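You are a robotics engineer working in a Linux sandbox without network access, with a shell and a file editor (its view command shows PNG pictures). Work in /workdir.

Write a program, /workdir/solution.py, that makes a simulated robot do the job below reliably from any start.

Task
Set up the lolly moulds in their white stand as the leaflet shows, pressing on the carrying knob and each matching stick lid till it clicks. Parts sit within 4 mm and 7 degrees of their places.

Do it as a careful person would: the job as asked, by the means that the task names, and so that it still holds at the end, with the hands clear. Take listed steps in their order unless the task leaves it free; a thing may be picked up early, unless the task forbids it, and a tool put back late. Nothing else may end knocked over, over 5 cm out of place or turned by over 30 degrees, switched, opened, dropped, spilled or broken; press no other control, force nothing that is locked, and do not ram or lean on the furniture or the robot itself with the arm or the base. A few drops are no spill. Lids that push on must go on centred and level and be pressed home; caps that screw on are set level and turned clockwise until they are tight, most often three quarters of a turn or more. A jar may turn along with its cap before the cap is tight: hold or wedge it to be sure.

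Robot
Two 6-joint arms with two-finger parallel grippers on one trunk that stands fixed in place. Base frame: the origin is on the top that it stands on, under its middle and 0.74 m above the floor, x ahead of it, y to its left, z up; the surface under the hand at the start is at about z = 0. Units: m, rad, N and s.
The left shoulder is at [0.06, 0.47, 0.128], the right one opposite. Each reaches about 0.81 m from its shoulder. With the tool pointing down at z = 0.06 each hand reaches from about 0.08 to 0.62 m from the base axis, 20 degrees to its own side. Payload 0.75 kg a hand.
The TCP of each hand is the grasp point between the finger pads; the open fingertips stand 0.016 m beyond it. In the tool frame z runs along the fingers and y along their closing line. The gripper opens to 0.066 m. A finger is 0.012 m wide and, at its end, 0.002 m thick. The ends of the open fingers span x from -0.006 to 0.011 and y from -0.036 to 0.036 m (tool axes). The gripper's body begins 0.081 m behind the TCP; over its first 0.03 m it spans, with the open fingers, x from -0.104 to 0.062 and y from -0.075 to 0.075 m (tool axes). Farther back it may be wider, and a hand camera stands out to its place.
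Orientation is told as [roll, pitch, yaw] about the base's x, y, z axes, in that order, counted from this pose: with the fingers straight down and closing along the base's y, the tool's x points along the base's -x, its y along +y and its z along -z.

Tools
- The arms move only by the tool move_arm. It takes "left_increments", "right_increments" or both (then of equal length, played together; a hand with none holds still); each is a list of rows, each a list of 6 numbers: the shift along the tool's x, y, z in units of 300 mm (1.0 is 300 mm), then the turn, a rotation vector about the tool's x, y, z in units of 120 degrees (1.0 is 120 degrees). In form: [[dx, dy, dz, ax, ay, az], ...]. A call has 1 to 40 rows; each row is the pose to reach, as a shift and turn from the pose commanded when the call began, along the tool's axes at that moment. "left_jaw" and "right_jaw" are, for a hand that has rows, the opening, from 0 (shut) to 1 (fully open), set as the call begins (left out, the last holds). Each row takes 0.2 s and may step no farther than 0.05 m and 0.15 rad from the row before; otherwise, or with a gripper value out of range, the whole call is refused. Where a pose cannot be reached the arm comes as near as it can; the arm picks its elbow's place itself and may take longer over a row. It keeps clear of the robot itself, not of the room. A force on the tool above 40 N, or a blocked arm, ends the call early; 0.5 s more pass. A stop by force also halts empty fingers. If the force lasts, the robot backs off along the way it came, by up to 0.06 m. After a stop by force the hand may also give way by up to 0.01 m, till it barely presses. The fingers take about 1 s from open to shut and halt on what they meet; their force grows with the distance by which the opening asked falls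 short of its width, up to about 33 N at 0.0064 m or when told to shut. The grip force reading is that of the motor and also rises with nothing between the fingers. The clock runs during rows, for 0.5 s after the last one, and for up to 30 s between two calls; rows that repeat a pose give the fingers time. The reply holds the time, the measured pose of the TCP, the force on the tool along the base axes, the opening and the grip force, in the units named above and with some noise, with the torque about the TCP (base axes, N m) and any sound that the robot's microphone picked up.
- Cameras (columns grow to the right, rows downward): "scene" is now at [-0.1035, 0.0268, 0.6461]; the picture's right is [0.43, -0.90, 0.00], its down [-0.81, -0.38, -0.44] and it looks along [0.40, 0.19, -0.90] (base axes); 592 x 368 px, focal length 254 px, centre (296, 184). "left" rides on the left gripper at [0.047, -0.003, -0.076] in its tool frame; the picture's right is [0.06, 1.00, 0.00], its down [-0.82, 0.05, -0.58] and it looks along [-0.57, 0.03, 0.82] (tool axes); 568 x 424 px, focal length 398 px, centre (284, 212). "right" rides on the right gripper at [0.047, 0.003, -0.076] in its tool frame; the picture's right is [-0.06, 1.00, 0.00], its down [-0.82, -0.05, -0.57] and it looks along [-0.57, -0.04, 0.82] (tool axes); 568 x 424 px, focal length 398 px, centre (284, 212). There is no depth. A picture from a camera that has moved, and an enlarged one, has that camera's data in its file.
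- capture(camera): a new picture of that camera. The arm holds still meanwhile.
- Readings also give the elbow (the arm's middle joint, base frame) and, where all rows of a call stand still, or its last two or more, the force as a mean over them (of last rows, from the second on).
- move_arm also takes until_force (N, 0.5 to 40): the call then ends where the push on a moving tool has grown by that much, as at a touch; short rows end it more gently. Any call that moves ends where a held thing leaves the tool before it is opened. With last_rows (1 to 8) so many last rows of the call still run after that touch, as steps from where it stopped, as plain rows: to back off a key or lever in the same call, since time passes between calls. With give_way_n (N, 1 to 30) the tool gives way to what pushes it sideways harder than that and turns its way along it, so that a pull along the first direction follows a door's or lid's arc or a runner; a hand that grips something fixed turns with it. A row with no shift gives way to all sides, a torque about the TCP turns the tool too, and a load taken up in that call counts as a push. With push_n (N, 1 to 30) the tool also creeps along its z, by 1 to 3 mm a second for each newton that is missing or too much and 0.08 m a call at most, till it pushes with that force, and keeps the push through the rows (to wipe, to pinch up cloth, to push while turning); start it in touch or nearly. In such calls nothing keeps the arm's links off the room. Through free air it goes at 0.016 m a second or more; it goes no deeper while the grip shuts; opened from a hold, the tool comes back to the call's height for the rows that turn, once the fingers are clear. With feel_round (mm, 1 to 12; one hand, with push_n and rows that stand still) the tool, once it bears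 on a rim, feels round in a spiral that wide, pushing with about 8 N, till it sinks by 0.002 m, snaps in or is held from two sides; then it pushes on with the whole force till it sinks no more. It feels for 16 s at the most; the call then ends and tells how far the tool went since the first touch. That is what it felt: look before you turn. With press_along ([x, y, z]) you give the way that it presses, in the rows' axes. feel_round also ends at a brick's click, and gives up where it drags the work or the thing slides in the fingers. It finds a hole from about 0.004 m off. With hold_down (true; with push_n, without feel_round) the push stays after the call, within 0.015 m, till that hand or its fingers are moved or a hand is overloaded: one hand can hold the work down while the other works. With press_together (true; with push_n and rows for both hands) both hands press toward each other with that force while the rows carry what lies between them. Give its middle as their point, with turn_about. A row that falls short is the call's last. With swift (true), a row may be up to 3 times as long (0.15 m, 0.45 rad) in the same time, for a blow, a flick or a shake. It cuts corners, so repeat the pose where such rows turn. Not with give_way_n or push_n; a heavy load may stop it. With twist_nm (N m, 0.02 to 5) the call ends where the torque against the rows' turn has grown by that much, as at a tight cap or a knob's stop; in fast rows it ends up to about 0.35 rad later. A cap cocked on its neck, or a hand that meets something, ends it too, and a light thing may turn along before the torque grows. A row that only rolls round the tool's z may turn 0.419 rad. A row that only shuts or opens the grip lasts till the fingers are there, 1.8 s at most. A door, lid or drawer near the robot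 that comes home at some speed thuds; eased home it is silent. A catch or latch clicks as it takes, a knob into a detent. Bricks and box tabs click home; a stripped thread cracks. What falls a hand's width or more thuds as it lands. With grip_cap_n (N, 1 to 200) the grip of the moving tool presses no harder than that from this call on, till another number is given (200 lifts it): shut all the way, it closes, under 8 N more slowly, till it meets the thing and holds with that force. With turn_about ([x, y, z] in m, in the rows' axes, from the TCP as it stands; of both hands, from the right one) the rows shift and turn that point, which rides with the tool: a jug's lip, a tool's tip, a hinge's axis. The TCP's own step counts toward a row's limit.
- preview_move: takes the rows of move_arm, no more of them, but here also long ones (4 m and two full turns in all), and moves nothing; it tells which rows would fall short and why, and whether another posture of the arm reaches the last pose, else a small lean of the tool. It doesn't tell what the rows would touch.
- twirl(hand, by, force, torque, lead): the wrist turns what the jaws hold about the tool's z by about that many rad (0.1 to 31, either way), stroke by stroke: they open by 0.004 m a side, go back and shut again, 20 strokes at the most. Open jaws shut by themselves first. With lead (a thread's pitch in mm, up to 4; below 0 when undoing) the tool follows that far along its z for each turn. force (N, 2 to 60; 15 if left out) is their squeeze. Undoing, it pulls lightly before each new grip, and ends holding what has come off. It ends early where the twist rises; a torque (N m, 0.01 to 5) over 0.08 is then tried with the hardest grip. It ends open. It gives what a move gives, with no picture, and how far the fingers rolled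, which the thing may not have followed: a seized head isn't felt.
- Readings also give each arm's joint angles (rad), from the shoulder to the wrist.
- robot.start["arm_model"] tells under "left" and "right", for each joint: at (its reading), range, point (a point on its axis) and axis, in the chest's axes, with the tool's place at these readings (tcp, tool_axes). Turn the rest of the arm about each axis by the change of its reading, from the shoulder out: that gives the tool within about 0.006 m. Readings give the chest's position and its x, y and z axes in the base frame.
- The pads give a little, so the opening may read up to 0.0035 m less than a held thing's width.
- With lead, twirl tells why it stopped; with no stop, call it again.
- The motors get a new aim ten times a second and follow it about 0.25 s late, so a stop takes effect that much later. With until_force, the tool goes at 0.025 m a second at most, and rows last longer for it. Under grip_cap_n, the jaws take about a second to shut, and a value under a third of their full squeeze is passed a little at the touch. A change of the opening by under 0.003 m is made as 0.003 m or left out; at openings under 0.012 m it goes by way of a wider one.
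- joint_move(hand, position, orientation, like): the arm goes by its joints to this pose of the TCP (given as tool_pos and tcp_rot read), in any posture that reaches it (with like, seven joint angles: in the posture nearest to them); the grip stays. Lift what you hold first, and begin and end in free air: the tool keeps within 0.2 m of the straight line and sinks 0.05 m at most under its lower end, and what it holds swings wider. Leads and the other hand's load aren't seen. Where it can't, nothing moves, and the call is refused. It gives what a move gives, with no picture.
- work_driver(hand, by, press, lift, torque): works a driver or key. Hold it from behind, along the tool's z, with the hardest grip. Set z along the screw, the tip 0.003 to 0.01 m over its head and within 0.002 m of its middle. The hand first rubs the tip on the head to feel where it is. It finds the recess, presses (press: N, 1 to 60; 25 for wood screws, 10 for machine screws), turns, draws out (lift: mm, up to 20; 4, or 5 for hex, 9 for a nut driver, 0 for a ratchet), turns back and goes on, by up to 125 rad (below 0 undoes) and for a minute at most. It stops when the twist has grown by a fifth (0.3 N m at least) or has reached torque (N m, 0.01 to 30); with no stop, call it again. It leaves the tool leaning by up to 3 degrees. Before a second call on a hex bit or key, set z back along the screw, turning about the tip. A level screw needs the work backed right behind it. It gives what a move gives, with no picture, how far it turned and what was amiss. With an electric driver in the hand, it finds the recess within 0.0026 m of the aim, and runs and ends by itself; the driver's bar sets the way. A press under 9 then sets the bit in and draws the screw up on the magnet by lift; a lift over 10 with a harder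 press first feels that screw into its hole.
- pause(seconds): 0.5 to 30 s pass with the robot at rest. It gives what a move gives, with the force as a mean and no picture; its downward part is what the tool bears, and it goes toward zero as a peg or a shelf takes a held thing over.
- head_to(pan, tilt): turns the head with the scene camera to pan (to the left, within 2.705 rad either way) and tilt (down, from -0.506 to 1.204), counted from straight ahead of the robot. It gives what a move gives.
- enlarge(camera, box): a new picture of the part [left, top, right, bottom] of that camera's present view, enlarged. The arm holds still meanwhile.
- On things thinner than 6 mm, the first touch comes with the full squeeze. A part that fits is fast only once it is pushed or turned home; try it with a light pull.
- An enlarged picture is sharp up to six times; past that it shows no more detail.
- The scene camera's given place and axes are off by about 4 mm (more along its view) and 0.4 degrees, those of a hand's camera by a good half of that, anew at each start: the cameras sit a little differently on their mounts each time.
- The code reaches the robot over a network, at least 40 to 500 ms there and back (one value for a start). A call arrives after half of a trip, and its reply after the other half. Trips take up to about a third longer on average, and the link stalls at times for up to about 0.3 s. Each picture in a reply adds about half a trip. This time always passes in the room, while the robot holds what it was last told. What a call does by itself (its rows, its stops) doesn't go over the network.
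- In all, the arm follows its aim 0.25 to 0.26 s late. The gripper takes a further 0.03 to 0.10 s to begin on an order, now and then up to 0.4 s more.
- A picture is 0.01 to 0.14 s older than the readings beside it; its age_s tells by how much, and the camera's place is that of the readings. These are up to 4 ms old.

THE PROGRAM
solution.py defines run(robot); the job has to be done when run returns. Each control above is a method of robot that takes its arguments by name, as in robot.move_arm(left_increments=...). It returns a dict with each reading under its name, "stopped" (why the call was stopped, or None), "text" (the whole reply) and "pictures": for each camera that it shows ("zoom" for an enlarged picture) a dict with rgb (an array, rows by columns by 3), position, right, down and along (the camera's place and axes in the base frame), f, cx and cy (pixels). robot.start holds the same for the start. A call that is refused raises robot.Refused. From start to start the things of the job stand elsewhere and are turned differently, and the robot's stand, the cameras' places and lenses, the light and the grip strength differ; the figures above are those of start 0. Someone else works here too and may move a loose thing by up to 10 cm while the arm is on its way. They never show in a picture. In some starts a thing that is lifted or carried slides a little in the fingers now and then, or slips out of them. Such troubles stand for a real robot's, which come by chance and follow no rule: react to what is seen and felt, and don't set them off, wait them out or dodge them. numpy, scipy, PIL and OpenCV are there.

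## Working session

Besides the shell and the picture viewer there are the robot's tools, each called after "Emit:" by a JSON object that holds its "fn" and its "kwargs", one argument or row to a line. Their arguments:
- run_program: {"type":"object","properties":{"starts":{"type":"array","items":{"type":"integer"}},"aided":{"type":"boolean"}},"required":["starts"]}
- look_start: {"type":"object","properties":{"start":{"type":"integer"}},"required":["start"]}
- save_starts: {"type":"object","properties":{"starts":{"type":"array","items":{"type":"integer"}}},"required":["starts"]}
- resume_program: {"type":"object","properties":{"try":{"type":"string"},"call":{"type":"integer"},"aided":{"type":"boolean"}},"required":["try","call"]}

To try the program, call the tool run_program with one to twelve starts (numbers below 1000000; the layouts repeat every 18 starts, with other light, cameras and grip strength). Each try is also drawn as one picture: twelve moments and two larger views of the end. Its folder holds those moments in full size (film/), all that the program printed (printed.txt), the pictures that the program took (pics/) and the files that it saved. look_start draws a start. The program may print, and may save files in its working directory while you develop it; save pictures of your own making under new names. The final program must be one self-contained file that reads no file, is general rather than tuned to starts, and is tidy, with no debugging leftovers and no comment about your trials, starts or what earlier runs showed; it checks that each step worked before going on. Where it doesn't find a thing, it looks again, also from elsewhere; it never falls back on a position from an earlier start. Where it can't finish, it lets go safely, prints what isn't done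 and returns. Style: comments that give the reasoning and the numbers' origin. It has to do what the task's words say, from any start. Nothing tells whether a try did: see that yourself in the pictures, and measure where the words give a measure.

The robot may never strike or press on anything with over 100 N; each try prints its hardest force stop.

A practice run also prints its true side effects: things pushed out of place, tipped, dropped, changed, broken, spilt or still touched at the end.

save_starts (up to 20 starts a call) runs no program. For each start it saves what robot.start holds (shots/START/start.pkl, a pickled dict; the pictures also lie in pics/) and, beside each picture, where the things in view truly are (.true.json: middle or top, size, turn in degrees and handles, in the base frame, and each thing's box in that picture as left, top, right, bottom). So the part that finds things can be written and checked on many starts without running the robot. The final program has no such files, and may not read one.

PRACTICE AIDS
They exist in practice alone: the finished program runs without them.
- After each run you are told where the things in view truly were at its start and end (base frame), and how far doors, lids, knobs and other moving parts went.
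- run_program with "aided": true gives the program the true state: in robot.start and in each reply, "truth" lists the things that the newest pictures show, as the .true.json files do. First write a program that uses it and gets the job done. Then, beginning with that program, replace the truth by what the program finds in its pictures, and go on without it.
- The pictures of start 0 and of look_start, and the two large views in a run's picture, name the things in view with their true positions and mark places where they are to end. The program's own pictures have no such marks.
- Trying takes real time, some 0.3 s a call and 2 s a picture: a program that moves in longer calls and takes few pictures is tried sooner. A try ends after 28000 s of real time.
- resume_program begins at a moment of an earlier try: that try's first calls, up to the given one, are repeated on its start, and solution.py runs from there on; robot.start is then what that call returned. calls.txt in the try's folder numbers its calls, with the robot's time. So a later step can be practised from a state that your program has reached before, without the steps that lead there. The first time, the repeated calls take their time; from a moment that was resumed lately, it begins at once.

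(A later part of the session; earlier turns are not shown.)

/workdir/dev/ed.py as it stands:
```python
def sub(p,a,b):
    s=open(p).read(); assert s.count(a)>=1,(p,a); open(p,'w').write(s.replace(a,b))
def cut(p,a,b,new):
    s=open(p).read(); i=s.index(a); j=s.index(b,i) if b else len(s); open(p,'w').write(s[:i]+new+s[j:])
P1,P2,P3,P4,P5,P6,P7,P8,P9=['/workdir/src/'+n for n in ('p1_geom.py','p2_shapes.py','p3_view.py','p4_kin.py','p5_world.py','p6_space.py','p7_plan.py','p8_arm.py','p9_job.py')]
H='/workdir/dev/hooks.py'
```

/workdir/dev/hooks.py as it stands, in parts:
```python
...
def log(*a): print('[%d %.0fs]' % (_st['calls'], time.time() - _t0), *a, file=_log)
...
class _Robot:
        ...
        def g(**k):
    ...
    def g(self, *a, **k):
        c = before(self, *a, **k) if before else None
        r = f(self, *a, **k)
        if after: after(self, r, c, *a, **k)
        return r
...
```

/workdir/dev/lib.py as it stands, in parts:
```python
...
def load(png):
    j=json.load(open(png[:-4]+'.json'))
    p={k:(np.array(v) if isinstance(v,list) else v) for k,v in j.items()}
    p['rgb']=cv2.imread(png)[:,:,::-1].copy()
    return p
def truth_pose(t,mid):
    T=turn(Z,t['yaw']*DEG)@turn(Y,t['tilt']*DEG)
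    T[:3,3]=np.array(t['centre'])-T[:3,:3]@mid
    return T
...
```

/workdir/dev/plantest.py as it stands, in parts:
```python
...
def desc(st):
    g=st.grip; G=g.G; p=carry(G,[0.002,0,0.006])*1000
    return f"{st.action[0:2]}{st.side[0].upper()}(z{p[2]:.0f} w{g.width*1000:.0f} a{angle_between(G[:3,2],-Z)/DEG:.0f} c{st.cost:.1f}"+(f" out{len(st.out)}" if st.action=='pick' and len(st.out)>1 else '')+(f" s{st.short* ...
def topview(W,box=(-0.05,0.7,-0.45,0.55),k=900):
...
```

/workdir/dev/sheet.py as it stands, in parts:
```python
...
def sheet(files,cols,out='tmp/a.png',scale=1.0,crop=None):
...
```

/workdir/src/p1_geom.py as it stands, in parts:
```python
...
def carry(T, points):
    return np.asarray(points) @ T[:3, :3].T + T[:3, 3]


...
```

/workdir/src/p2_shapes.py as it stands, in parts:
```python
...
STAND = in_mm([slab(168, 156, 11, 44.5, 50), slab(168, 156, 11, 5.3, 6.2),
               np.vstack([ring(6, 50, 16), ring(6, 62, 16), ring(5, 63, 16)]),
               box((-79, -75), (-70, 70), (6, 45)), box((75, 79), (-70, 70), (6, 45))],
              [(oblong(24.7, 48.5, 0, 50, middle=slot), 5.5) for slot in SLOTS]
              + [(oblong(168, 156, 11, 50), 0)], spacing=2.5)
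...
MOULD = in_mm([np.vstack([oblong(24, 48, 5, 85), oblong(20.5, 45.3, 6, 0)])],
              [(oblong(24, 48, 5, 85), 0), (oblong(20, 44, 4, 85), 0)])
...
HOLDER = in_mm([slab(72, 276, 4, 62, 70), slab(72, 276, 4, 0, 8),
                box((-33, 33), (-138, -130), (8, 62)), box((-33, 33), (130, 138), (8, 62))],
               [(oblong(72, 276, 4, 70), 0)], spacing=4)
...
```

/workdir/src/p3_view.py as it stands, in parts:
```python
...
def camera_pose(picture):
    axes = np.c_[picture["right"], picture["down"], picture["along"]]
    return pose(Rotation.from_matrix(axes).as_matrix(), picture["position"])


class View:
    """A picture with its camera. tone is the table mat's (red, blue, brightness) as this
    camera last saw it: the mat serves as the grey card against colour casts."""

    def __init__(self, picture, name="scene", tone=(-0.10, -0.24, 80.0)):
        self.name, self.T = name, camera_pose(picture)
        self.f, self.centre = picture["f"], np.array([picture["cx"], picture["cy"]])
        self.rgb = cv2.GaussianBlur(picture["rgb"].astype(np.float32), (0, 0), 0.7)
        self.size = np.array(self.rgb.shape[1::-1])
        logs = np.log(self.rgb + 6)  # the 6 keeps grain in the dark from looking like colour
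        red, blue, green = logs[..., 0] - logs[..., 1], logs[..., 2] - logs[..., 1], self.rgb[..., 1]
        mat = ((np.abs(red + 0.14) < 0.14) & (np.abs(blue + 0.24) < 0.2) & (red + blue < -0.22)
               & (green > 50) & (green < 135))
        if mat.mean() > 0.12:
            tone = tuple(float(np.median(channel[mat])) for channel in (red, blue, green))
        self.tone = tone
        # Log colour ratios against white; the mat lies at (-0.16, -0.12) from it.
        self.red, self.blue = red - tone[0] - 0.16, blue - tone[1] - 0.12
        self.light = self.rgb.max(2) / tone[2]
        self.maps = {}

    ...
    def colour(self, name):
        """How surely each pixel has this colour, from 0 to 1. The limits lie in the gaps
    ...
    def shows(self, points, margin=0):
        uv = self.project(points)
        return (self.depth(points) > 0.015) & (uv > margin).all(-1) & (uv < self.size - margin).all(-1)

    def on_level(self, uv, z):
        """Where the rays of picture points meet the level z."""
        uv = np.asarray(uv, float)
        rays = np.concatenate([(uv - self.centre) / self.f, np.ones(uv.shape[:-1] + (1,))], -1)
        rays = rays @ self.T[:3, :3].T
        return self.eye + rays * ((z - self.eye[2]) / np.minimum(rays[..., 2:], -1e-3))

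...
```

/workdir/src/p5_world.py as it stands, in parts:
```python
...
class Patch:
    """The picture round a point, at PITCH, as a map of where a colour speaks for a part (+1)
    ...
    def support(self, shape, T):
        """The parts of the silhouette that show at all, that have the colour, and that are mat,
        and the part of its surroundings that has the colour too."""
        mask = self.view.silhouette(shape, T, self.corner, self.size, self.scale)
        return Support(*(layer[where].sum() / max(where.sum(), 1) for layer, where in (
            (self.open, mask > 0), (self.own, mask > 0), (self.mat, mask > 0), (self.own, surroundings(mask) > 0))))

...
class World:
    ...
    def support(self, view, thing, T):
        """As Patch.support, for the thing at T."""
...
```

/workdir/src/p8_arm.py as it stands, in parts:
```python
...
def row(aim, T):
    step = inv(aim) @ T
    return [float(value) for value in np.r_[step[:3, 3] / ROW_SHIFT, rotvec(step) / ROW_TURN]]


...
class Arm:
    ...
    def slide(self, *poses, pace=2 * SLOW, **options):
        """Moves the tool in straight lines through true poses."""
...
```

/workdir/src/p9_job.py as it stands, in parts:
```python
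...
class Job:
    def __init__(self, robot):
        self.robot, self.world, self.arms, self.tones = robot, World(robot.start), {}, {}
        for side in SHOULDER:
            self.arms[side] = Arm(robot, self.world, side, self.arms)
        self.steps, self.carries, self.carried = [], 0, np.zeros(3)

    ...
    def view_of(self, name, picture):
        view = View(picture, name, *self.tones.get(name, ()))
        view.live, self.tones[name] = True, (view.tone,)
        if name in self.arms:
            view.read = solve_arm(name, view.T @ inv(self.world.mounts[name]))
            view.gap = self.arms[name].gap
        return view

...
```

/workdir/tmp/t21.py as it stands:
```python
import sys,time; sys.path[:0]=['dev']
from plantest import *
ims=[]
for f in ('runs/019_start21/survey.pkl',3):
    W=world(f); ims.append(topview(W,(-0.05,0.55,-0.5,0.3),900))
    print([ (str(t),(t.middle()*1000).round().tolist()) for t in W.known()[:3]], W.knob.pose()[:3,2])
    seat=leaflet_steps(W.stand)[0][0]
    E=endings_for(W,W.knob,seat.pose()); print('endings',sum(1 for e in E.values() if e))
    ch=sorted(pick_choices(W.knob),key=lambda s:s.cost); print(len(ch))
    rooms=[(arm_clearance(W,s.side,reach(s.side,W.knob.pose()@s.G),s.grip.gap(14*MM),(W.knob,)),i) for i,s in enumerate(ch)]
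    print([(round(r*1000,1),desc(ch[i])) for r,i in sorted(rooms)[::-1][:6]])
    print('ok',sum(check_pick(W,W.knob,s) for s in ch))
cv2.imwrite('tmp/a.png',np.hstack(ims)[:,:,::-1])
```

View /workdir/tmp/a.png

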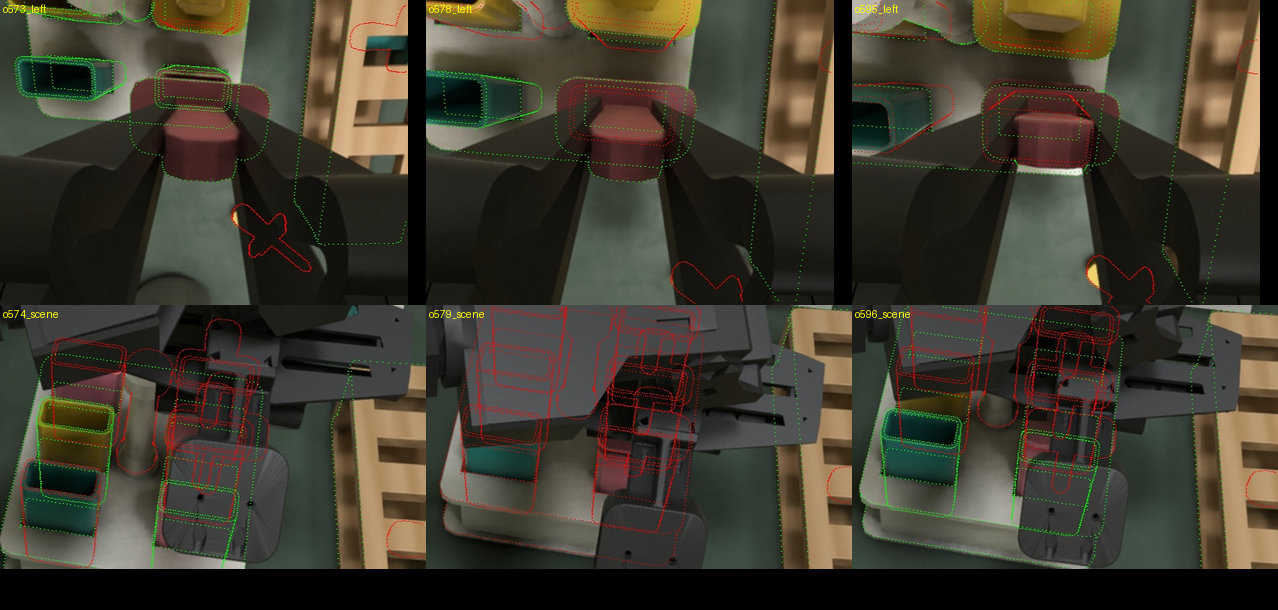

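```bash
cd /workdir && sed -i "s/st.action=='pick' and len(st.out)>1/st.action=='pick' and len(getattr(st,'out',None) or ())>1/" dev/plantest.py && OMP_NUM_THREADS=1 python3 tmp/t21.py
```

```text
[('white stand', [277.0, -15.0, 34.0]), ('wood holder', [307.0, -203.0, 35.0]), ('white knob', [135.0, -268.0, 15.0])] [-0.37  0.93  0.03]
endings 26
712
[(np.float64(-3.5), 'piR(z24 w20 a90 c3.0)'), (np.float64(-3.9), 'piR(z26 w20 a75 c3.3)'), (np.float64(-4.0), 'piR(z26 w20 a75 c3.3)'), (-4.0, 'piL(z72 w17 a45 c5.0)'), (-4.0, 'piL(z58 w18 a45 c5.0)'), (-4.0, 'piL(z72 w17 a45 c4.8)')]
ok 0
[('white stand', [280.0, -16.0, 34.0]), ('wood holder', [309.0, -203.0, 35.0]), ('white knob', [137.0, -269.0, 15.0])] [-0.37  0.93  0.02]
endings 26
710
[(np.float64(19.0), 'piR(z21 w20 a120 c2.8)'), (np.float64(19.0), 'piR(z21 w20 a120 c2.8)'), (np.float64(17.7), 'piR(z22 w20 a105 c2.4)'), (np.float64(16.3), 'piR(z22 w20 a105 c2.1)'), (np.float64(16.2), 'piR(z35 w18 a120 c2.4)'), (np.float64(15.3), 'piR(z22 w20 a105 c2.4)')]
ok 121
```

View /workdir/tmp/a.png

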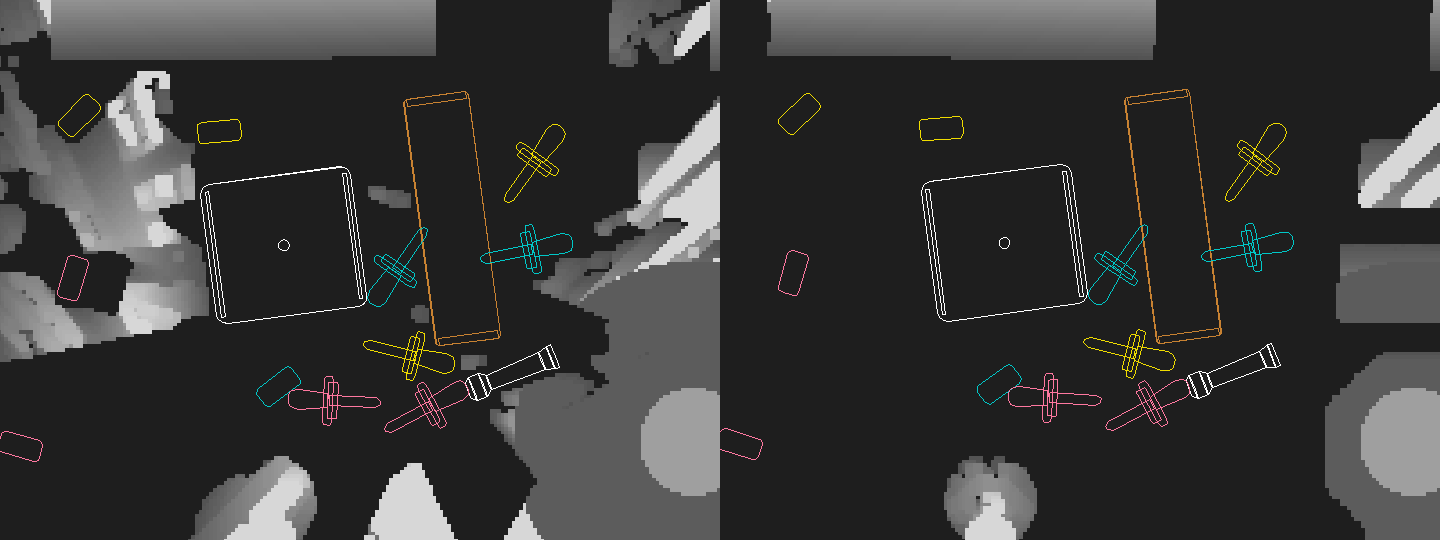

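```bash
cd /workdir && cat dev/lib.py | head -40; cat > tmp/t21b.py <<'EOF'
import sys,time,json,glob; sys.path[:0]=['dev']
from lib import *
from PIL import Image
def pic(f):
    j=json.load(open(f[:-4]+'.json')); j['rgb']=np.array(Image.open(f).convert('RGB')); return j
d=sys.argv[1]; fs=sorted(glob.glob(f'runs/{d}/pics/00[4-9]_zoom.png'))[:4]; t=[pic(f) for f in fs]
print(t[0].keys())
rgb=np.vstack([np.hstack([t[0]['rgb'],t[1]['rgb']]),np.hstack([t[2]['rgb'],t[3]['rgb']])])
P=dict(rgb=rgb,position=[0,0,0],right=[1,0,0],down=[0,1,0],along=[0,0,1],f=1,cx=0,cy=0)
v=View(P); print(v.tone, rgb.shape)
m=v.colour('mat'); o=np.vstack([rgb,np.dstack([m*255]*3).astype(np.uint8)]); cv2.imwrite('tmp/a.png',cv2.resize(o,None,fx=0.7,fy=0.7,interpolation=cv2.INTER_AREA)[:,:,::-1])
pickle.dump((v.red,v.blue,v.light),open('tmp/rbl.pkl','wb'))
EOF
python3 tmp/t21b.py 019_start21
```

```text
import sys,glob,os,json,pickle
_here=os.path.dirname(os.path.abspath(__file__))
for _f in sorted(glob.glob(_here+'/../src/p*.py')): exec(compile(open(_f).read(),_f,'exec'))
def load(png):
    j=json.load(open(png[:-4]+'.json'))
    p={k:(np.array(v) if isinstance(v,list) else v) for k,v in j.items()}
    p['rgb']=cv2.imread(png)[:,:,::-1].copy()
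    return p
def truth_pose(t,mid):
    T=turn(Z,t['yaw']*DEG)@turn(Y,t['tilt']*DEG)
    T[:3,3]=np.array(t['centre'])-T[:3,:3]@mid
    return T
def canvas(v,k=1):
    im=v.rgb.clip(0,255).astype(np.uint8)
    return cv2.resize(im,None,fx=k,fy=k,interpolation=cv2.INTER_CUBIC) if k!=1 else im.copy()
def draw(v,shape,T,im,col=(255,0,0)):
    k=im.shape[1]/v.size[0]
    P,_,_,s=shape.outline(carry(inv(T),v.eye))
    W=carry(T,P); ok=v.depth(W)>0.01
    for (u,w),q in zip(v.project(W[ok])*k,s[ok]):
        if 1<=u<im.shape[1] and 0<=w<im.shape[0]: im[int(w),int(u)]=col if q else (0,0,255); im[int(w),int(u)-1]=col if q else (0,0,255)
    return im
def save(ims,cols=1,name='tmp/a.png'):
    h=max(i.shape[0] for i in ims); w=max(i.shape[1] for i in ims); rows=(len(ims)+cols-1)//cols
    W=np.zeros((h*rows,w*cols,3),np.uint8)
    for k,i in enumerate(ims): W[(k//cols)*h:(k//cols)*h+i.shape[0],(k%cols)*w:(k%cols)*w+i.shape[1]]=i
    cv2.imwrite(name,W[:,:,::-1])
np.set_printoptions(precision=2,suppress=True,linewidth=170)
dict_keys(['position', 'right', 'down', 'along', 'f', 'cx', 'cy', 'age_s', 'rgb'])
(-0.1, -0.24, 80.0) (736, 1184, 3)
```

View /workdir/tmp/a.png

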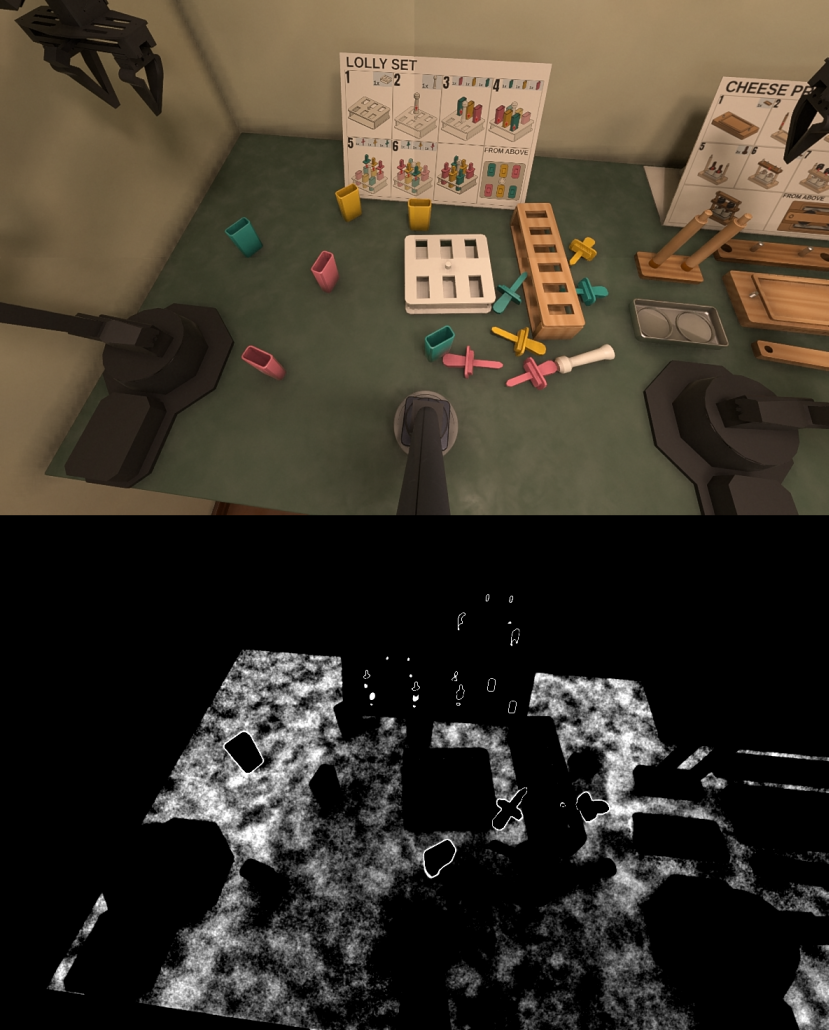

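Emit:
{"fn": "save_starts", "kwargs": {
  "starts": [100,101,102,103,104,105,106,107,108,109,110,111,112,113,114,115,116,117,118,119]
}}

```text
shots/100: start.pkl, pics/000_scene.true.json, pics/000_right.true.json, pics/000_left.true.json
shots/101: start.pkl, pics/000_scene.true.json, pics/000_right.true.json, pics/000_left.true.json
shots/102: start.pkl, pics/000_scene.true.json, pics/000_right.true.json, pics/000_left.true.json
shots/103: start.pkl, pics/000_scene.true.json, pics/000_right.true.json, pics/000_left.true.json
shots/104: start.pkl, pics/000_scene.true.json, pics/000_right.true.json, pics/000_left.true.json
shots/105: start.pkl, pics/000_scene.true.json, pics/000_right.true.json, pics/000_left.true.json
shots/106: start.pkl, pics/000_scene.true.json, pics/000_right.true.json, pics/000_left.true.json
shots/107: start.pkl, pics/000_scene.true.json, pics/000_right.true.json, pics/000_left.true.json
shots/108: start.pkl, pics/000_scene.true.json, pics/000_right.true.json, pics/000_left.true.json
shots/109: start.pkl, pics/000_scene.true.json, pics/000_right.true.json, pics/000_left.true.json
shots/110: start.pkl, pics/000_scene.true.json, pics/000_right.true.json, pics/000_left.true.json
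shots/111: start.pkl, pics/000_scene.true.json, pics/000_right.true.json, pics/000_left.true.json
shots/112: start.pkl, pics/000_scene.true.json, pics/000_right.true.json, pics/000_left.true.json
shots/113: start.pkl, pics/000_scene.true.json, pics/000_right.true.json, pics/000_left.true.json
shots/114: start.pkl, pics/000_scene.true.json, pics/000_right.true.json, pics/000_left.true.json
shots/115: start.pkl, pics/000_scene.true.json, pics/000_right.true.json, pics/000_left.true.json
shots/116: start.pkl, pics/000_scene.true.json, pics/000_right.true.json, pics/000_left.true.json
shots/117: start.pkl, pics/000_scene.true.json, pics/000_right.true.json, pics/000_left.true.json
shots/118: start.pkl, pics/000_scene.true.json, pics/000_right.true.json, pics/000_left.true.json
shots/119: start.pkl, pics/000_scene.true.json, pics/000_right.true.json, pics/000_left.true.json
```

Emit:
{"fn": "save_starts", "kwargs": {
  "starts": [120,121,122,123,124,125,126,127,128,129,130,131,132,133,134,135,136,137,138,139]
}}

```text
shots/120: start.pkl, pics/000_scene.true.json, pics/000_right.true.json, pics/000_left.true.json
shots/121: start.pkl, pics/000_scene.true.json, pics/000_right.true.json, pics/000_left.true.json
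shots/122: start.pkl, pics/000_scene.true.json, pics/000_right.true.json, pics/000_left.true.json
shots/123: start.pkl, pics/000_scene.true.json, pics/000_right.true.json, pics/000_left.true.json
shots/124: start.pkl, pics/000_scene.true.json, pics/000_right.true.json, pics/000_left.true.json
shots/125: start.pkl, pics/000_scene.true.json, pics/000_right.true.json, pics/000_left.true.json
shots/126: start.pkl, pics/000_scene.true.json, pics/000_right.true.json, pics/000_left.true.json
shots/127: start.pkl, pics/000_scene.true.json, pics/000_right.true.json, pics/000_left.true.json
shots/128: start.pkl, pics/000_scene.true.json, pics/000_right.true.json, pics/000_left.true.json
shots/129: start.pkl, pics/000_scene.true.json, pics/000_right.true.json, pics/000_left.true.json
shots/130: start.pkl, pics/000_scene.true.json, pics/000_right.true.json, pics/000_left.true.json
shots/131: start.pkl, pics/000_scene.true.json, pics/000_right.true.json, pics/000_left.true.json
shots/132: start.pkl, pics/000_scene.true.json, pics/000_right.true.json, pics/000_left.true.json
shots/133: start.pkl, pics/000_scene.true.json, pics/000_right.true.json, pics/000_left.true.json
shots/134: start.pkl, pics/000_scene.true.json, pics/000_right.true.json, pics/000_left.true.json
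shots/135: start.pkl, pics/000_scene.true.json, pics/000_right.true.json, pics/000_left.true.json
shots/136: start.pkl, pics/000_scene.true.json, pics/000_right.true.json, pics/000_left.true.json
shots/137: start.pkl, pics/000_scene.true.json, pics/000_right.true.json, pics/000_left.true.json
shots/138: start.pkl, pics/000_scene.true.json, pics/000_right.true.json, pics/000_left.true.json
shots/139: start.pkl, pics/000_scene.true.json, pics/000_right.true.json, pics/000_left.true.json
```

Emit:
{"fn": "save_starts", "kwargs": {
  "starts": [140,141,142,143,144,145,146,147,148,149,150,151,152,153,154,155,156,157,158,21]
}}

```text
shots/140: start.pkl, pics/000_scene.true.json, pics/000_right.true.json, pics/000_left.true.json
shots/141: start.pkl, pics/000_scene.true.json, pics/000_right.true.json, pics/000_left.true.json
shots/142: start.pkl, pics/000_scene.true.json, pics/000_right.true.json, pics/000_left.true.json
shots/143: start.pkl, pics/000_scene.true.json, pics/000_right.true.json, pics/000_left.true.json
shots/144: start.pkl, pics/000_scene.true.json, pics/000_right.true.json, pics/000_left.true.json
shots/145: start.pkl, pics/000_scene.true.json, pics/000_right.true.json, pics/000_left.true.json
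shots/146: start.pkl, pics/000_scene.true.json, pics/000_right.true.json, pics/000_left.true.json
shots/147: start.pkl, pics/000_scene.true.json, pics/000_right.true.json, pics/000_left.true.json
shots/148: start.pkl, pics/000_scene.true.json, pics/000_right.true.json, pics/000_left.true.json
shots/149: start.pkl, pics/000_scene.true.json, pics/000_right.true.json, pics/000_left.true.json
shots/150: start.pkl, pics/000_scene.true.json, pics/000_right.true.json, pics/000_left.true.json
shots/151: start.pkl, pics/000_scene.true.json, pics/000_right.true.json, pics/000_left.true.json
shots/152: start.pkl, pics/000_scene.true.json, pics/000_right.true.json, pics/000_left.true.json
shots/153: start.pkl, pics/000_scene.true.json, pics/000_right.true.json, pics/000_left.true.json
shots/154: start.pkl, pics/000_scene.true.json, pics/000_right.true.json, pics/000_left.true.json
shots/155: start.pkl, pics/000_scene.true.json, pics/000_right.true.json, pics/000_left.true.json
shots/156: start.pkl, pics/000_scene.true.json, pics/000_right.true.json, pics/000_left.true.json
shots/157: start.pkl, pics/000_scene.true.json, pics/000_right.true.json, pics/000_left.true.json
shots/158: start.pkl, pics/000_scene.true.json, pics/000_right.true.json, pics/000_left.true.json
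shots/21: start.pkl, pics/000_scene.true.json, pics/000_right.true.json, pics/000_left.true.json
```

```bash
cd /workdir && ls shots | tr '\n' ' '; ls shots/100 shots/100/pics; head -c 900 shots/100/pics/000_scene.true.json
```

```text
0 1 10 100 101 102 103 104 105 106 107 108 109 11 110 111 112 113 114 115 116 117 118 119 12 120 121 122 123 124 125 126 127 128 129 13 130 131 132 133 134 135 136 137 138 139 14 140 141 142 143 144 145 146 147 148 149 15 150 151 152 153 154 155 156 157 158 16 17 2 21 3 4 5 6 7 8 9 shots/100:
pics
start.pkl

shots/100/pics:
000_left.json
000_left.png
000_left.true.json
000_right.json
000_right.png
000_right.true.json
000_scene.json
000_scene.png
000_scene.true.json
{"time_s": 0.0, "things": [{"name": "lolly stand", "centre": [0.36, 0.091, 0.032], "size": [0.168, 0.156, 0.063], "yaw": 153.0, "tilt": 0, "foot_top_z": [0.0, 0.063], "box": [187, 146, 257, 208]}, {"name": "pink lolly mould", "centre": [0.202, 0.202, 0.043], "size": [0.024, 0.048, 0.085], "yaw": 70.0, "tilt": 0, "foot_top_z": [0.0, 0.085], "box": [172, 215, 197, 244]}, {"name": "yellow lolly mould", "centre": [0.198, 0.104, 0.043], "size": [0.024, 0.048, 0.085], "yaw": -47.0, "tilt": 0, "foot_top_z": [0.0, 0.085], "box": [211, 209, 235, 235]}, {"name": "teal lolly mould", "centre": [0.261, 0.288, 0.043], "size": [0.024, 0.048, 0.085], "yaw": -36.0, "tilt": 0, "foot_top_z": [0.0, 0.085], "box": [135, 204, 168, 229]}, {"name": "teal lolly mould", "centre": [0.557, 0.262, 0.043], "size": [0.024, 0.048, 0.085], "yaw": -75.0, "tilt": 0, "foot_top_z": [0.0, 0.085], "box": [155, 121, 175, 149]}
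```

```bash
cd /workdir && cat > tmp/tones.py <<'EOF'
import sys; sys.path[:0]=['dev']
from lib import *
R={}
for s in sorted(map(int,os.listdir('shots'))):
    st=pickle.load(open(f'shots/{s}/start.pkl','rb')); row=[]
    for n in ('scene','left','right'):
        v=View(st['pictures'][n],n); logs=np.log(v.rgb+6); r,b,g=logs[...,0]-logs[...,1],logs[...,2]-logs[...,1],v.rgb[...,1]
        grid=np.dstack(np.meshgrid(np.arange(v.size[0]),np.arange(v.size[1])))+.5
        P=v.on_level(grid,0.); ok=(P[...,0]>0.1)&(P[...,0]<0.5)&(P[...,1]<0.52)&(P[...,1]>-0.33)&(g>40)
        if n!='scene': ok&=grid[...,1]<230
        if ok.mean()<0.03: row.append((np.nan,)*4); continue
        Hh,er,eb=np.histogram2d(r[ok],b[ok],[np.arange(-.6,.6,.02),np.arange(-.9,.5,.02)]); Hh=cv2.GaussianBlur(Hh,(0,0),1.5); i,j=np.unravel_index(Hh.argmax(),Hh.shape)
        m=ok&(abs(r-er[i]-.01)<.06)&(abs(b-eb[j]-.01)<.08)
        row.append((np.median(r[m]),np.median(b[m]),np.median(g[m]),m.sum()/ok.sum()))
    R[s]=row
A=np.array(list(R.values())); pickle.dump(R,open('tmp/tones.pkl','wb'))
for k,n in enumerate(('scene','left','right')): print(n,np.isfinite(A[:,k,0]).sum()); print(np.nanpercentile(A[:,k],[0,3,10,50,90,97,100],axis=0).T)
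ks=list(R)
for name,key in (('red',A[:,0,0]),('blue',A[:,0,1]),('g',A[:,0,2])):
    o=np.argsort(key); print(name,[ks[i] for i in o[:4]],[ks[i] for i in o[-4:]])
print(R[21]); d=A[:,1]-A[:,0]; print('left-scene',np.nanpercentile(d,[0,5,50,95,100],axis=0).T)
EOF
OMP_NUM_THREADS=1 python3 tmp/tones.py
```

```text
scene 78
[[ -0.22  -0.15  -0.14  -0.1   -0.06  -0.04   0.01]
 [ -0.3   -0.29  -0.27  -0.24  -0.2   -0.18  -0.13]
 [ 64.65  67.1   69.68  78.75  92.19 105.45 111.16]
 [  0.51   0.54   0.58   0.62   0.67   0.7    0.72]]
left 78
[[ -0.17  -0.15  -0.13  -0.09  -0.04   0.06   0.11]
 [ -0.32  -0.3   -0.28  -0.24  -0.18  -0.12  -0.11]
 [ 55.56  56.6   63.79  82.14 110.14 195.63 201.21]
 [  0.36   0.41   0.48   0.65   0.83   0.88   0.94]]
right 78
[[ -0.16  -0.15  -0.13  -0.07   0.14   0.28   0.29]
 [ -0.47  -0.46  -0.35  -0.23  -0.13  -0.11  -0.07]
 [ 63.64  69.08  72.29  89.11 190.83 216.   223.18]
 [  0.31   0.32   0.36   0.49   0.64   0.87   0.9 ]]
red [3, 9, 102, 103] [153, 151, 149, 21]
blue [135, 21, 149, 128] [108, 121, 9, 3]
g [119, 147, 150, 152] [13, 144, 4, 106]
[(np.float32(0.014854431), np.float32(-0.29183865), np.float32(71.73445), np.float64(0.5878228454779444)), (np.float32(0.022039413), np.float32(-0.31392574), np.float32(85.634315), np.float64(0.6783938294010889)), (np.float32(-0.045573235), np.float32(-0.26600492), np.float32(83.22897), np.float64(0.4127530489692317))]
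left-scene [[ -0.05  -0.04   0.     0.16   0.22]
 [ -0.07  -0.05  -0.     0.07   0.11]
 [-29.82 -22.72   1.19 100.28 120.09]
 [ -0.31  -0.2    0.02   0.23   0.36]]
```

```bash
cd /workdir && cat > tmp/e41.py <<'EOF'
import sys; sys.path[:0]=['dev']
from ed import *
cut(P3, 'class View:', '''        # Log colour ratios against white''', '''def colour_ratios(rgb):
    """The logs of red and of blue over green, and green. The 6 keeps grain in the dark from
    looking like colour."""
    logs = np.log(rgb + 6.0)
    return logs[..., 0] - logs[..., 1], logs[..., 2] - logs[..., 1], rgb[..., 1]


def mat_tone(picture):
    """The commonest colour on the top in the head's picture: that of the mat which covers it."""
    view = View(picture, "scene", (0, 0, 100))
    x, y, _ = view.on_level(np.indices(view.size).T, 0.0).transpose(2, 0, 1)
    tones = np.dstack(colour_ratios(view.rgb))[(np.abs(x - 0.3) < 0.2) & (np.abs(y - 0.1) < 0.42)]
    alike = [(np.abs(tones - tone) < (0.04, 0.06, 0.2 * tone[2])).all(1) for tone in tones[::len(tones) // 200]]
    return np.median(tones[max(alike, key=np.sum)], axis=0)


class View:
    """A picture with its camera. The mat serves as the grey card against colour casts: tone is
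    its colour_ratios as they are expected, and last as this camera last saw them."""

    def __init__(self, picture, name, tone, last=None):
        self.name, self.T = name, camera_pose(picture)
        self.f, self.centre = picture["f"], np.array([picture["cx"], picture["cy"]])
        self.rgb = cv2.GaussianBlur(picture["rgb"].astype(np.float32), (0, 0), 0.7)
        self.size = np.array(self.rgb.shape[1::-1])
        red, blue, green = colour_ratios(self.rgb)
        lit = (green > 0.6 * tone[2]) & (green < 1.7 * tone[2])
        for _ in range(2):
            r, b = red - tone[0], blue - tone[1]
            mat = lit & (r > -0.18) & (r < 0.1) & (np.abs(b) < 0.2) & (r + b < 0.12)  # not white in shadow
            if mat.mean() < 0.12:
                tone = tone if last is None else last
                break
            tone = [float(np.median(channel[mat])) for channel in (red, blue, green)]
        self.tone = tone
''')
sub(P9, '''        view = View(picture, name, *self.tones.get(name, ()))
        view.live, self.tones[name] = True, (view.tone,)
''', '''        view = View(picture, name, self.mat, self.tones.get(name))
        view.live, self.tones[name] = True, view.tone
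''')
sub(P9, '''        self.robot, self.world, self.arms, self.tones = robot, World(robot.start), {}, {}
''', '''        self.robot, self.world, self.arms = robot, World(robot.start), {}
        self.mat, self.tones = mat_tone(robot.start["pictures"]["scene"]), {}
''')
EOF
python3 tmp/e41.py; grep -n "View(" dev/*.py | head -20
cat > tmp/tones2.py <<'EOF'
import sys; sys.path[:0]=['dev']
from lib import *
R=pickle.load(open('tmp/tones.pkl','rb')); out=[]
for s in sorted(map(int,os.listdir('shots'))):
    st=pickle.load(open(f'shots/{s}/start.pkl','rb')); t=mat_tone(st['pictures']['scene'])
    for n in ('scene','left','right'):
        v=View(st['pictures'][n],n,t); tr=json.load(open(f'shots/{s}/pics/000_{n}.true.json'))['things']; row={}
        for th in tr:
            if 'mould' in th['name']: sh,c,T=MOULD,th['name'].split()[0],None
            elif 'lolly stand' in th['name']: sh,c=STAND,'white'
            elif 'holder' in th['name']: sh,c=HOLDER,'wood'
            else: continue
            T=truth_pose(th,sh.middle if sh is not STAND else np.array([0,0,.0315]))
            if not v.shows(np.array(th['centre']),30): continue
            thing=type('T',(),{})(); p=Patch(v,c,carry(T,sh.middle),1.4*sh.radius,[]); own=p.slide(sh,T); sp=p.support(sh,own[1])
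            if sp.shown>0.8: row.setdefault(c,[]).append((sp.own/sp.shown,sp.mat/sp.shown))
        grid=np.indices(v.size).T+.5; P=v.on_level(grid,0.); ok=(P[...,0]>0.1)&(P[...,0]<0.5)&(P[...,1]<0.52)&(P[...,1]>-0.33)&(v.light>.6)
        cls={c:(v.colour(c)[ok]>.5).mean() for c in ('mat','pink','teal','yellow','wood','white','black')}
        unk=1-(np.max([v.colour(c) for c in cls],0)[ok]>.5).mean()
        out.append((s,n,np.array(v.tone)-R[s][('scene','left','right').index(n)][:3],{c:max(x) for c,x in row.items()},cls['mat'],unk))
for n in ('scene','left','right'):
    o=[x for x in out if x[1]==n]
    for c in ('pink','teal','yellow','white','wood'):
        a=sorted((round(x[3][c][0],2),x[0]) for x in o if c in x[3]); 
        if a: print(n,c,len(a),'median',a[len(a)//2][0],[(float(u),w) for u,w in a[:5]],'maxmat %.2f'%max(x[3][c][1] for x in o if c in x[3]))
    print(n,'mat',[(round(float(x[4]),2),x[0]) for x in sorted(o,key=lambda x:x[4])[:4]],'unk',[(round(float(x[5]),2),x[0]) for x in sorted(o,key=lambda x:-x[5])[:5]])
EOF
OMP_NUM_THREADS=1 python3 tmp/tones2.py
```

```text
dev/armerr.py:9:        v=View(e['pic'])
dev/armerr2.py:14:            e=D['log'][o['i']]; v=View(e['pic'])
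dev/det.py:9:    v=View(mosaic([load(f) for f in sorted(glob.glob(d+'/pics/*_zoom.png'))[:4]])); v.name='scene'; v.live=False
dev/det.py:15:                h=View(load(f),side); h.live=False; h.gap=0.066; h.read=solve_arm(side,h.T@inv(W.mounts[side])); hs.append(h)
dev/fing.py:16:    M=inv(Tr)@View(st['pictures'][side]).T
dev/fing2.py:14:    v=View(st['pictures'][side]); v.T=inv(Tr)@v.T
dev/fing2.py:18:            w=View(load(f'runs/005_start15/pics/{f}_right.png')); w.T=v.T; c['views'].append((w,g))
dev/handshape.py:9:    v=View(load(f'runs/005_start15/pics/{n}_zoom.png'))
dev/rep.py:8:    pic=dict(D['pic']); pic['rgb']=cv2.imdecode(pic['rgb'],1); v=View(pic,D['name'],D['tone']); v.live=True; v.read=D['read']; v.gap=D['gap']
dev/shapefit2.py:62:        v=View(load(fn))
scene pink 78 median 0.93 [(0.87, 149), (0.89, 6), (0.89, 122), (0.89, 130), (0.89, 158)] maxmat 0.01
scene teal 78 median 0.97 [(0.88, 108), (0.92, 0), (0.92, 126), (0.92, 144), (0.93, 1)] maxmat 0.05
scene yellow 78 median 0.92 [(0.84, 1), (0.86, 127), (0.87, 109), (0.87, 141), (0.89, 7)] maxmat 0.04
scene white 78 median 0.95 [(0.77, 154), (0.86, 13), (0.87, 105), (0.87, 106), (0.87, 150)] maxmat 0.05
scene wood 54 median 0.93 [(0.72, 106), (0.82, 154), (0.84, 132), (0.84, 136), (0.85, 6)] maxmat 0.01
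scene mat [(0.55, 2), (0.57, 146), (0.58, 128), (0.59, 110)] unk [(0.06, 2), (0.06, 146), (0.05, 133), (0.05, 7), (0.05, 5)]
left pink 40 median 0.87 [(0.11, 150), (0.59, 157), (0.63, 113), (0.66, 103), (0.7, 121)] maxmat 0.19
left teal 39 median 0.92 [(0.0, 0), (0.0, 108), (0.07, 144), (0.7, 149), (0.73, 105)] maxmat 0.21
left yellow 54 median 0.88 [(0.0, 138), (0.05, 156), (0.06, 8), (0.28, 152), (0.29, 120)] maxmat 0.23
left white 11 median 0.79 [(0.69, 142), (0.72, 15), (0.73, 16), (0.75, 135), (0.78, 124)] maxmat 0.12
left mat [(0.44, 113), (0.45, 141), (0.47, 139), (0.47, 13)] unk [(0.09, 21), (0.03, 148), (0.03, 130), (0.02, 112), (0.02, 4)]
right yellow 5 median 0.85 [(0.07, 138), (0.6, 12), (0.85, 120), (0.9, 156), (0.91, 102)] maxmat 0.02
right white 5 median 0.77 [(0.51, 142), (0.75, 136), (0.77, 154), (0.8, 135), (0.82, 150)] maxmat 0.04
right wood 1 median 0.88 [(0.88, 106)] maxmat 0.02
right mat [(0.18, 123), (0.2, 112), (0.21, 10), (0.21, 100)] unk [(0.06, 111), (0.02, 107), (0.02, 17), (0.02, 143), (0.02, 125)]
```

```bash
cd /workdir && sed -i "s/v=View(pic,D\['name'\],D\['tone'\])/v=View(pic,D['name'],D['tone'],D['tone'])/" dev/rep.py; cat dev/span.sh; dev/span.sh 019_start22 132 170 | cut -c1-230
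```

```text
#!/bin/bash
awk -F'[][ ]' -v a=$2 -v b=$3 '$2>=a && $2<=b' /workdir/runs/$1/log.txt | sed -E 's/ [0-9]+s\]/]/; s/ +/ /g; s/\[ /[/g; s/ \]/]/g' | cut -c1-140
[132] mv l len 159 err [1.7 1.3 -0.7] 0.4deg F [-7. 6.8 -4.2]
[133] look left 4 S yellow mould: 0.90 [-1.2 0.5 0.3][-0.3 -0.5 0.4]
[134] mv l len 70 err [1.8 2. -1.4] 0.2deg F [2. -1.6 1.9]
[135] look left 4 S yellow mould: 0.95 [-0.8 0.2 0.2][-0.1 -0.4 0.1]
[136] look scene 6 S yellow mould: 0.49 [0.6 -0. -1.4][0.1 -0. 0.1]
[136] regain yellow mould False [0. 0. 0.] [0. 0. 0.]
[137] mv l len 5 err [1.9 -1.2 -0.3] 0.2deg F [0.5 -0.2 -0.8]
[138] mv l len 13 err [-3.3 0.5 1.4] 0.0deg F [-6.8 5.9 -0.9]
[139] look left 5 S yellow mould: 0.94 [-0.4 0.1 0.1][-0.1 -0.2 -0.]
[140] look scene 6 S yellow mould: 0.77 MOVED [15.4 -2.9 -3.5][1.9 9.1 3.3]
[141] mv l len 6 err [3.3 3.9 0.6] 0.9deg F [-6.2 7.3 -0.6]
[142] mv l len 5 err [3.7 2. -0.4] 0.5deg F [-5.1 7.9 -1.2]
[143] mv l len 4 err [1. 0.6 0.4] 0.6deg F [10. -4.2 1.8]
[147] DIP False [1.1 1.1 6.8] -> [0.6 3.5 0.7] n 3 F [3. 0.2 4.8]
[151] SINK False [-2.4 3.3 -4.] -> [-3.9 0.8 -4.7] n 3 at [-4. 0.6 41.6] tilt [3.2 -5.2] yaw -0.2 F [-2.4 5.2 7.2]
[152] mv l len 8 err [-0.8 0.6 6.] 0.4deg F [6. -2.1 6.3]
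[155] RIGHT True [7.1 24. -1.5] -> [7.5 20. -3.8] n 3 at [-4.5 -4.1 40.1] tilt [-0.1 0.6] yaw 0.1 F [0.9 3.6 11.1]
[156] look left 5 S yellow mould: 0.84 [-19.8 1.1 0.7][-0.2 -13.4 0.4]
[157] look scene 6 S yellow mould: 0.60 [-0.4 -0.1 0.8][0.3 -0.2 -0.5]
[157] regain yellow mould False [0. 0. 0.] [0. 0. 0.]
[157] ENTERED yellow mould 20 at [-2.4 8.2 41.8] tilt [13.5 1.1] yaw -0.0
[158] mv l len 40 err [18.2 0.7 27.3] 4.8deg F [14.3 -2.3 15.9]
[159] look left 4 S yellow mould: 0.76 [4.6 -4.1 -1.][3.2 0.3 -1.3]
[160] look scene 5 S yellow mould: unseen
[160] regain yellow mould True [0.8 -0.4 -4.3] [0.8 -1.6 -0.2]
[160] SETBACK the yellow mould is stuck in its slot
[161] jaws l 0 -> 22.3
[162] mv l len 38 err [-3.4 -4.5 -0.] 0.8deg F [-4.7 5.4 -2.6]
[163] look left 4 S white stand: 0.49 MOVED [-1.5 4.5 -0.][-0. -0. -0.6]; yellow mould: 0.75 [-0.1 -0.1 0.2][-0. -0. -0.]
[163] yellow mould puL(z66 w24 a8 c2.8 s24) [399. 175. 119.]
[164] mv l len 63 err [-5.6 -5. -0.1] 1.1deg F [-7.6 5.4 -4.3]
[165] look left 3 S yellow mould: 0.82 [0. 0.1 0.2][-0.1 0. -0.]
[166] mv l len 70 err [0.2 -1.1 -0.8] 0.5deg F [1.2 -1.3 2.7]
[167] look left 3 S yellow mould: 0.74 [-0. 0.1 -0.][-0.1 -0. 0.]
[168] look scene 4 S yellow mould: 0.44 [0. 0.1 0.][-0.1 0. -0.1]
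[168] regain yellow mould True [-35.9 5.2 -8.9] [-3.3 -27.3 -2.3]
[169] mv l len 4 err [-2.1 -0.7 0.5] 0.4deg F [-9.9 7.2 -2.5]
[170] mv l len 15 err [-0.4 -1.4 -1.1] 0.2deg F [11.1 -6. 0.]
```

```bash
cd /workdir && cd runs/019_start22 && python3 ../../dev/sheet.py 3 0.72 o139_left.jpg o156_left.jpg o167_left.jpg o136_scene.jpg o140_scene.jpg o157_scene.jpg 2>&1; cd /workdir; ls -la tmp/a.png runs/019_start22/tmp 2>&1 | head -3; cat dev/sheet.py
```

```text
Traceback (most recent call last):
  File "/workdir/runs/019_start22/../../dev/sheet.py", line 14, in <module>
    sheet(sys.argv[3:],int(sys.argv[1]),scale=float(sys.argv[2]))
    ~~~~~^^^^^^^^^^^^^^^^^^^^^^^^^^^^^^^^^^^^^^^^^^^^^^^^^^^^^^^^
  File "/workdir/runs/019_start22/../../dev/sheet.py", line 12, in sheet
    W.save(out)
    ~~~~~~^^^^^
FileNotFoundError: [Errno 2] No such file or directory: 'tmp/a.png'
ls: cannot access 'runs/019_start22/tmp': No such file or directory
-rw-r--r-- 1 agent agent 818848 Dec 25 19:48 tmp/a.png
import sys
from PIL import Image, ImageDraw
def sheet(files,cols,out='tmp/a.png',scale=1.0,crop=None):
    ims=[Image.open(f).convert('RGB') for f in files]
    if crop: ims=[i.crop(crop) for i in ims]
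    ims=[i.resize((int(i.width*scale),int(i.height*scale)),Image.LANCZOS) for i in ims]
    w=max(i.width for i in ims);h=max(i.height for i in ims)
    W=Image.new('RGB',(w*cols,h*((len(ims)+cols-1)//cols)))
    for k,(i,f) in enumerate(zip(ims,files)):
        ImageDraw.Draw(i).text((3,3),f.split('/')[-1][:-4],fill='yellow')
        W.paste(i,((k%cols)*w,(k//cols)*h))
    W.save(out)
if __name__=='__main__':
    sheet(sys.argv[3:],int(sys.argv[1]),scale=float(sys.argv[2]))
```

```bash
cd /workdir && cat > dev/sh.sh <<'EOF'
#!/bin/bash
# sh.sh RUN cols scale n1 n2 ... : sheet of overlays by call number
cd /workdir; r=$1; c=$2; s=$3; shift 3; f=""; for n in "$@"; do f="$f $(ls runs/$r/o$(printf %03d $n)_*.jpg | head -1)"; done; python3 dev/sheet.py $c $s $f
EOF
chmod +x dev/sh.sh; dev/sh.sh 019_start22 3 0.75 139 156 167 136 140 157
```

```text
(no output)
```

View /workdir/tmp/a.png

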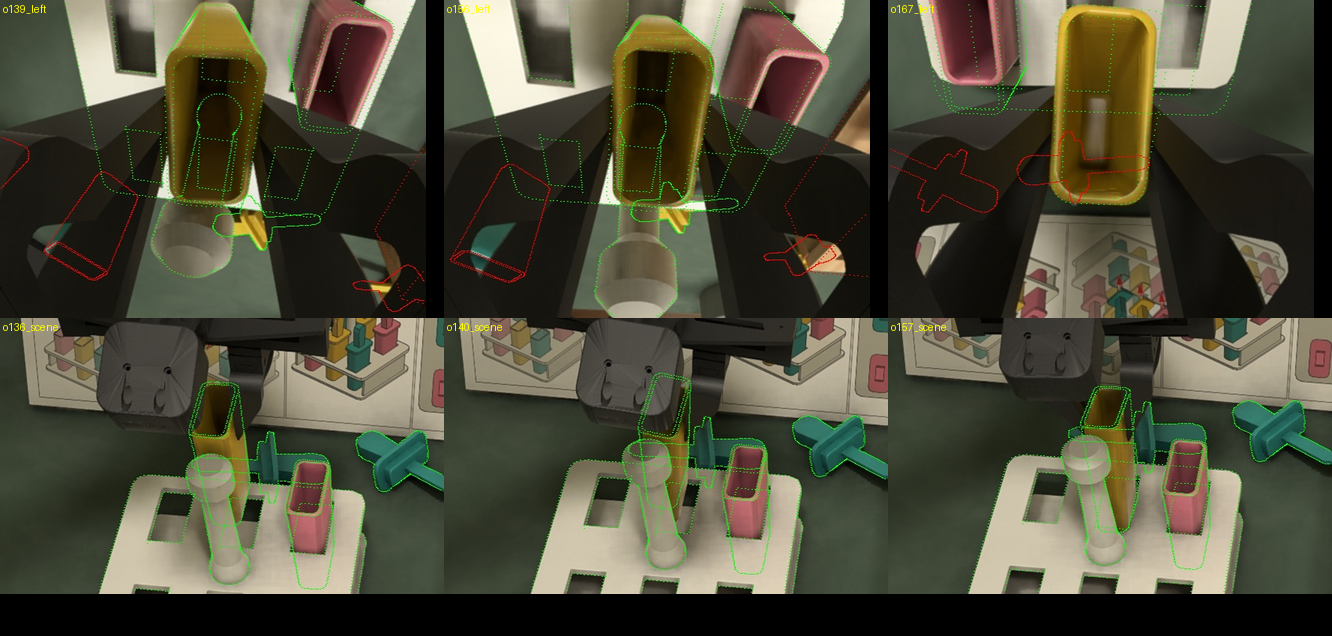

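```bash
cd /workdir && dev/span.sh 019_start22 596 656 | grep -v "regain.*False" | cut -c1-200
```

```text
[596] look scene 9 S teal lid: 0.96 [0.2 0. -0.2][0.3 0.2 -0.2]
[597] mv r len 44 err [0.9 -1.7 -0.5] 0.5deg F [-0.5 2. 3.2]
[598] mv r len 15 err [2.4 -2. 0.9] 0.1deg F [5. 8. -0.6]
[599] look right 7 S teal lid: 0.98 [-0. -0. 0.1][-0. 0. -0.]
[600] look scene 11 S teal lid: 0.95 [-0. -0. 0.1][0. -0.1 -0.]
[607] DIP False [2.6 1.9 11.] -> [2.7 2.2 2.8] n 3 F [-4.6 -7.8 4.]
[611] SINK False [2.4 -1.3 2.7] -> [3.6 -1.3 2.] n 3 at [2.5 -1.5 11.3] tilt [1.8 -8.5] yaw -0.2 F [-5.4 -6.5 12.6]
[612] mv r len 9 err [-3.8 3.2 7.5] 1.0deg F [-5.5 -9.9 4.]
[615] RIGHT False [1.8 19.1 3.1] -> [-1.9 19.3 1.7] n 3 at [9.6 0.9 8.8] tilt [-1.2 -2.] yaw -0.1 F [-3.7 -6.3 9.4]
[616] look right 5 S teal lid: 0.93 [-1.1 0. -2.4][0.1 -6. -0.1]
[617] look scene 9 S teal lid: 0.96 [-0.8 0.2 -0.3][0.1 -2.8 -0.7]
[618] mv r len 17 err [-0.8 1.7 -1.] 0.3deg F [5.5 8.6 -2.2]
[619] mv r len 4 err [0.3 0.1 -1.6] 0.1deg F [5.3 8.3 -3.4]
[620] look right 7 S teal lid: 0.93 [0.1 -0. 0.][0. -0. -0.]
[621] look scene 11 S teal mould: 0.54 MOVED [-0. -0.6 0.4][1.1 3.9 0.8]; teal lid: 0.91 [-0. -0.2 -0.3][-0.4 -0.4 0.8]
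[622] mv r len 6 err [-0. -0.6 -1.2] 0.6deg F [-5.2 -10.1 1.1]
[629] DIP False [1.1 1.3 5.] -> [2.5 3.4 -0.5] n 7 F [-1.4 -4.5 4.]
[633] SINK False [1.7 0.8 -0.4] -> [2.3 1.1 -0.6] n 3 at [0.8 -0.5 7.9] tilt [-3.9 -10.9] yaw 0.7 F [0.4 -1.2 7.1]
[634] mv r len 5 err [-1.5 1.3 5.4] 0.6deg F [-4.6 -8.3 2.2]
[637] RIGHT False [5.6 18.3 1.] -> [3.3 18.8 0.6] n 3 at [4. 1.5 7.9] tilt [-2.5 -5.2] yaw -0.1 F [-4.5 -8. 5.6]
[638] look right 6 S teal lid: 0.95 [-0.3 0. -1.][0.1 -2.5 -0.2]
[639] look scene 11 S teal lid: 1.00 [-0.5 0.2 -0.9][-0.1 -2.2 -0.4]
[640] mv r len 15 err [-0.8 0.1 -0.5] 0.5deg F [4. 7.5 -2.6]
[641] mv r len 5 err [1.4 -0.7 1.7] 0.6deg F [-4.7 -8.4 2.3]
[642] look right 5 S teal lid: 0.93 [0.1 -0.1 -0.3][0. -0.3 0.3]
[643] look scene 11 S teal mould: 0.62 MOVED [-2.2 -1.8 1.][-1.9 4.5 -2.6]; teal lid: 0.99 MOVED [-0.9 -0.5 -1.6][0.1 -4.1 1.6]
[644] mv r len 6 err [7.2 -0.8 11.5] 1.5deg F [3.7 -1. 13.1]
[645] mv r len 14 err [8.6 -0.8 13.1] 2.1deg F [4.8 -0.4 15.7]
[646] mv r len 16 err [6. -1. 12.7] 1.9deg F [5.5 -1.7 20.2]
[647] mv r len 14 err [5.1 -1. 11.9] 1.5deg F [3.3 -3.2 20.6]
[653] reply stopped in row 3 (right hand): the force on the tool passed its limit at 40 N (the readings are from after the stop); the comman
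[653] SETBACK the right arm was stopped in row 3 (right hand): the force on the tool passed its limit at 40 N (the readings are from after t
[654] jaws r 0 -> 18.0
[655] mv r len 41 err [2.3 0.3 12.6] 1.4deg F [-4.6 -10.6 -1.9]
[656] look right 6 S teal lid: 0.89 MOVED [-1.7 0.2 -1.2][-3.9 -7.8 -0.]
[656] LAY teal lid
```

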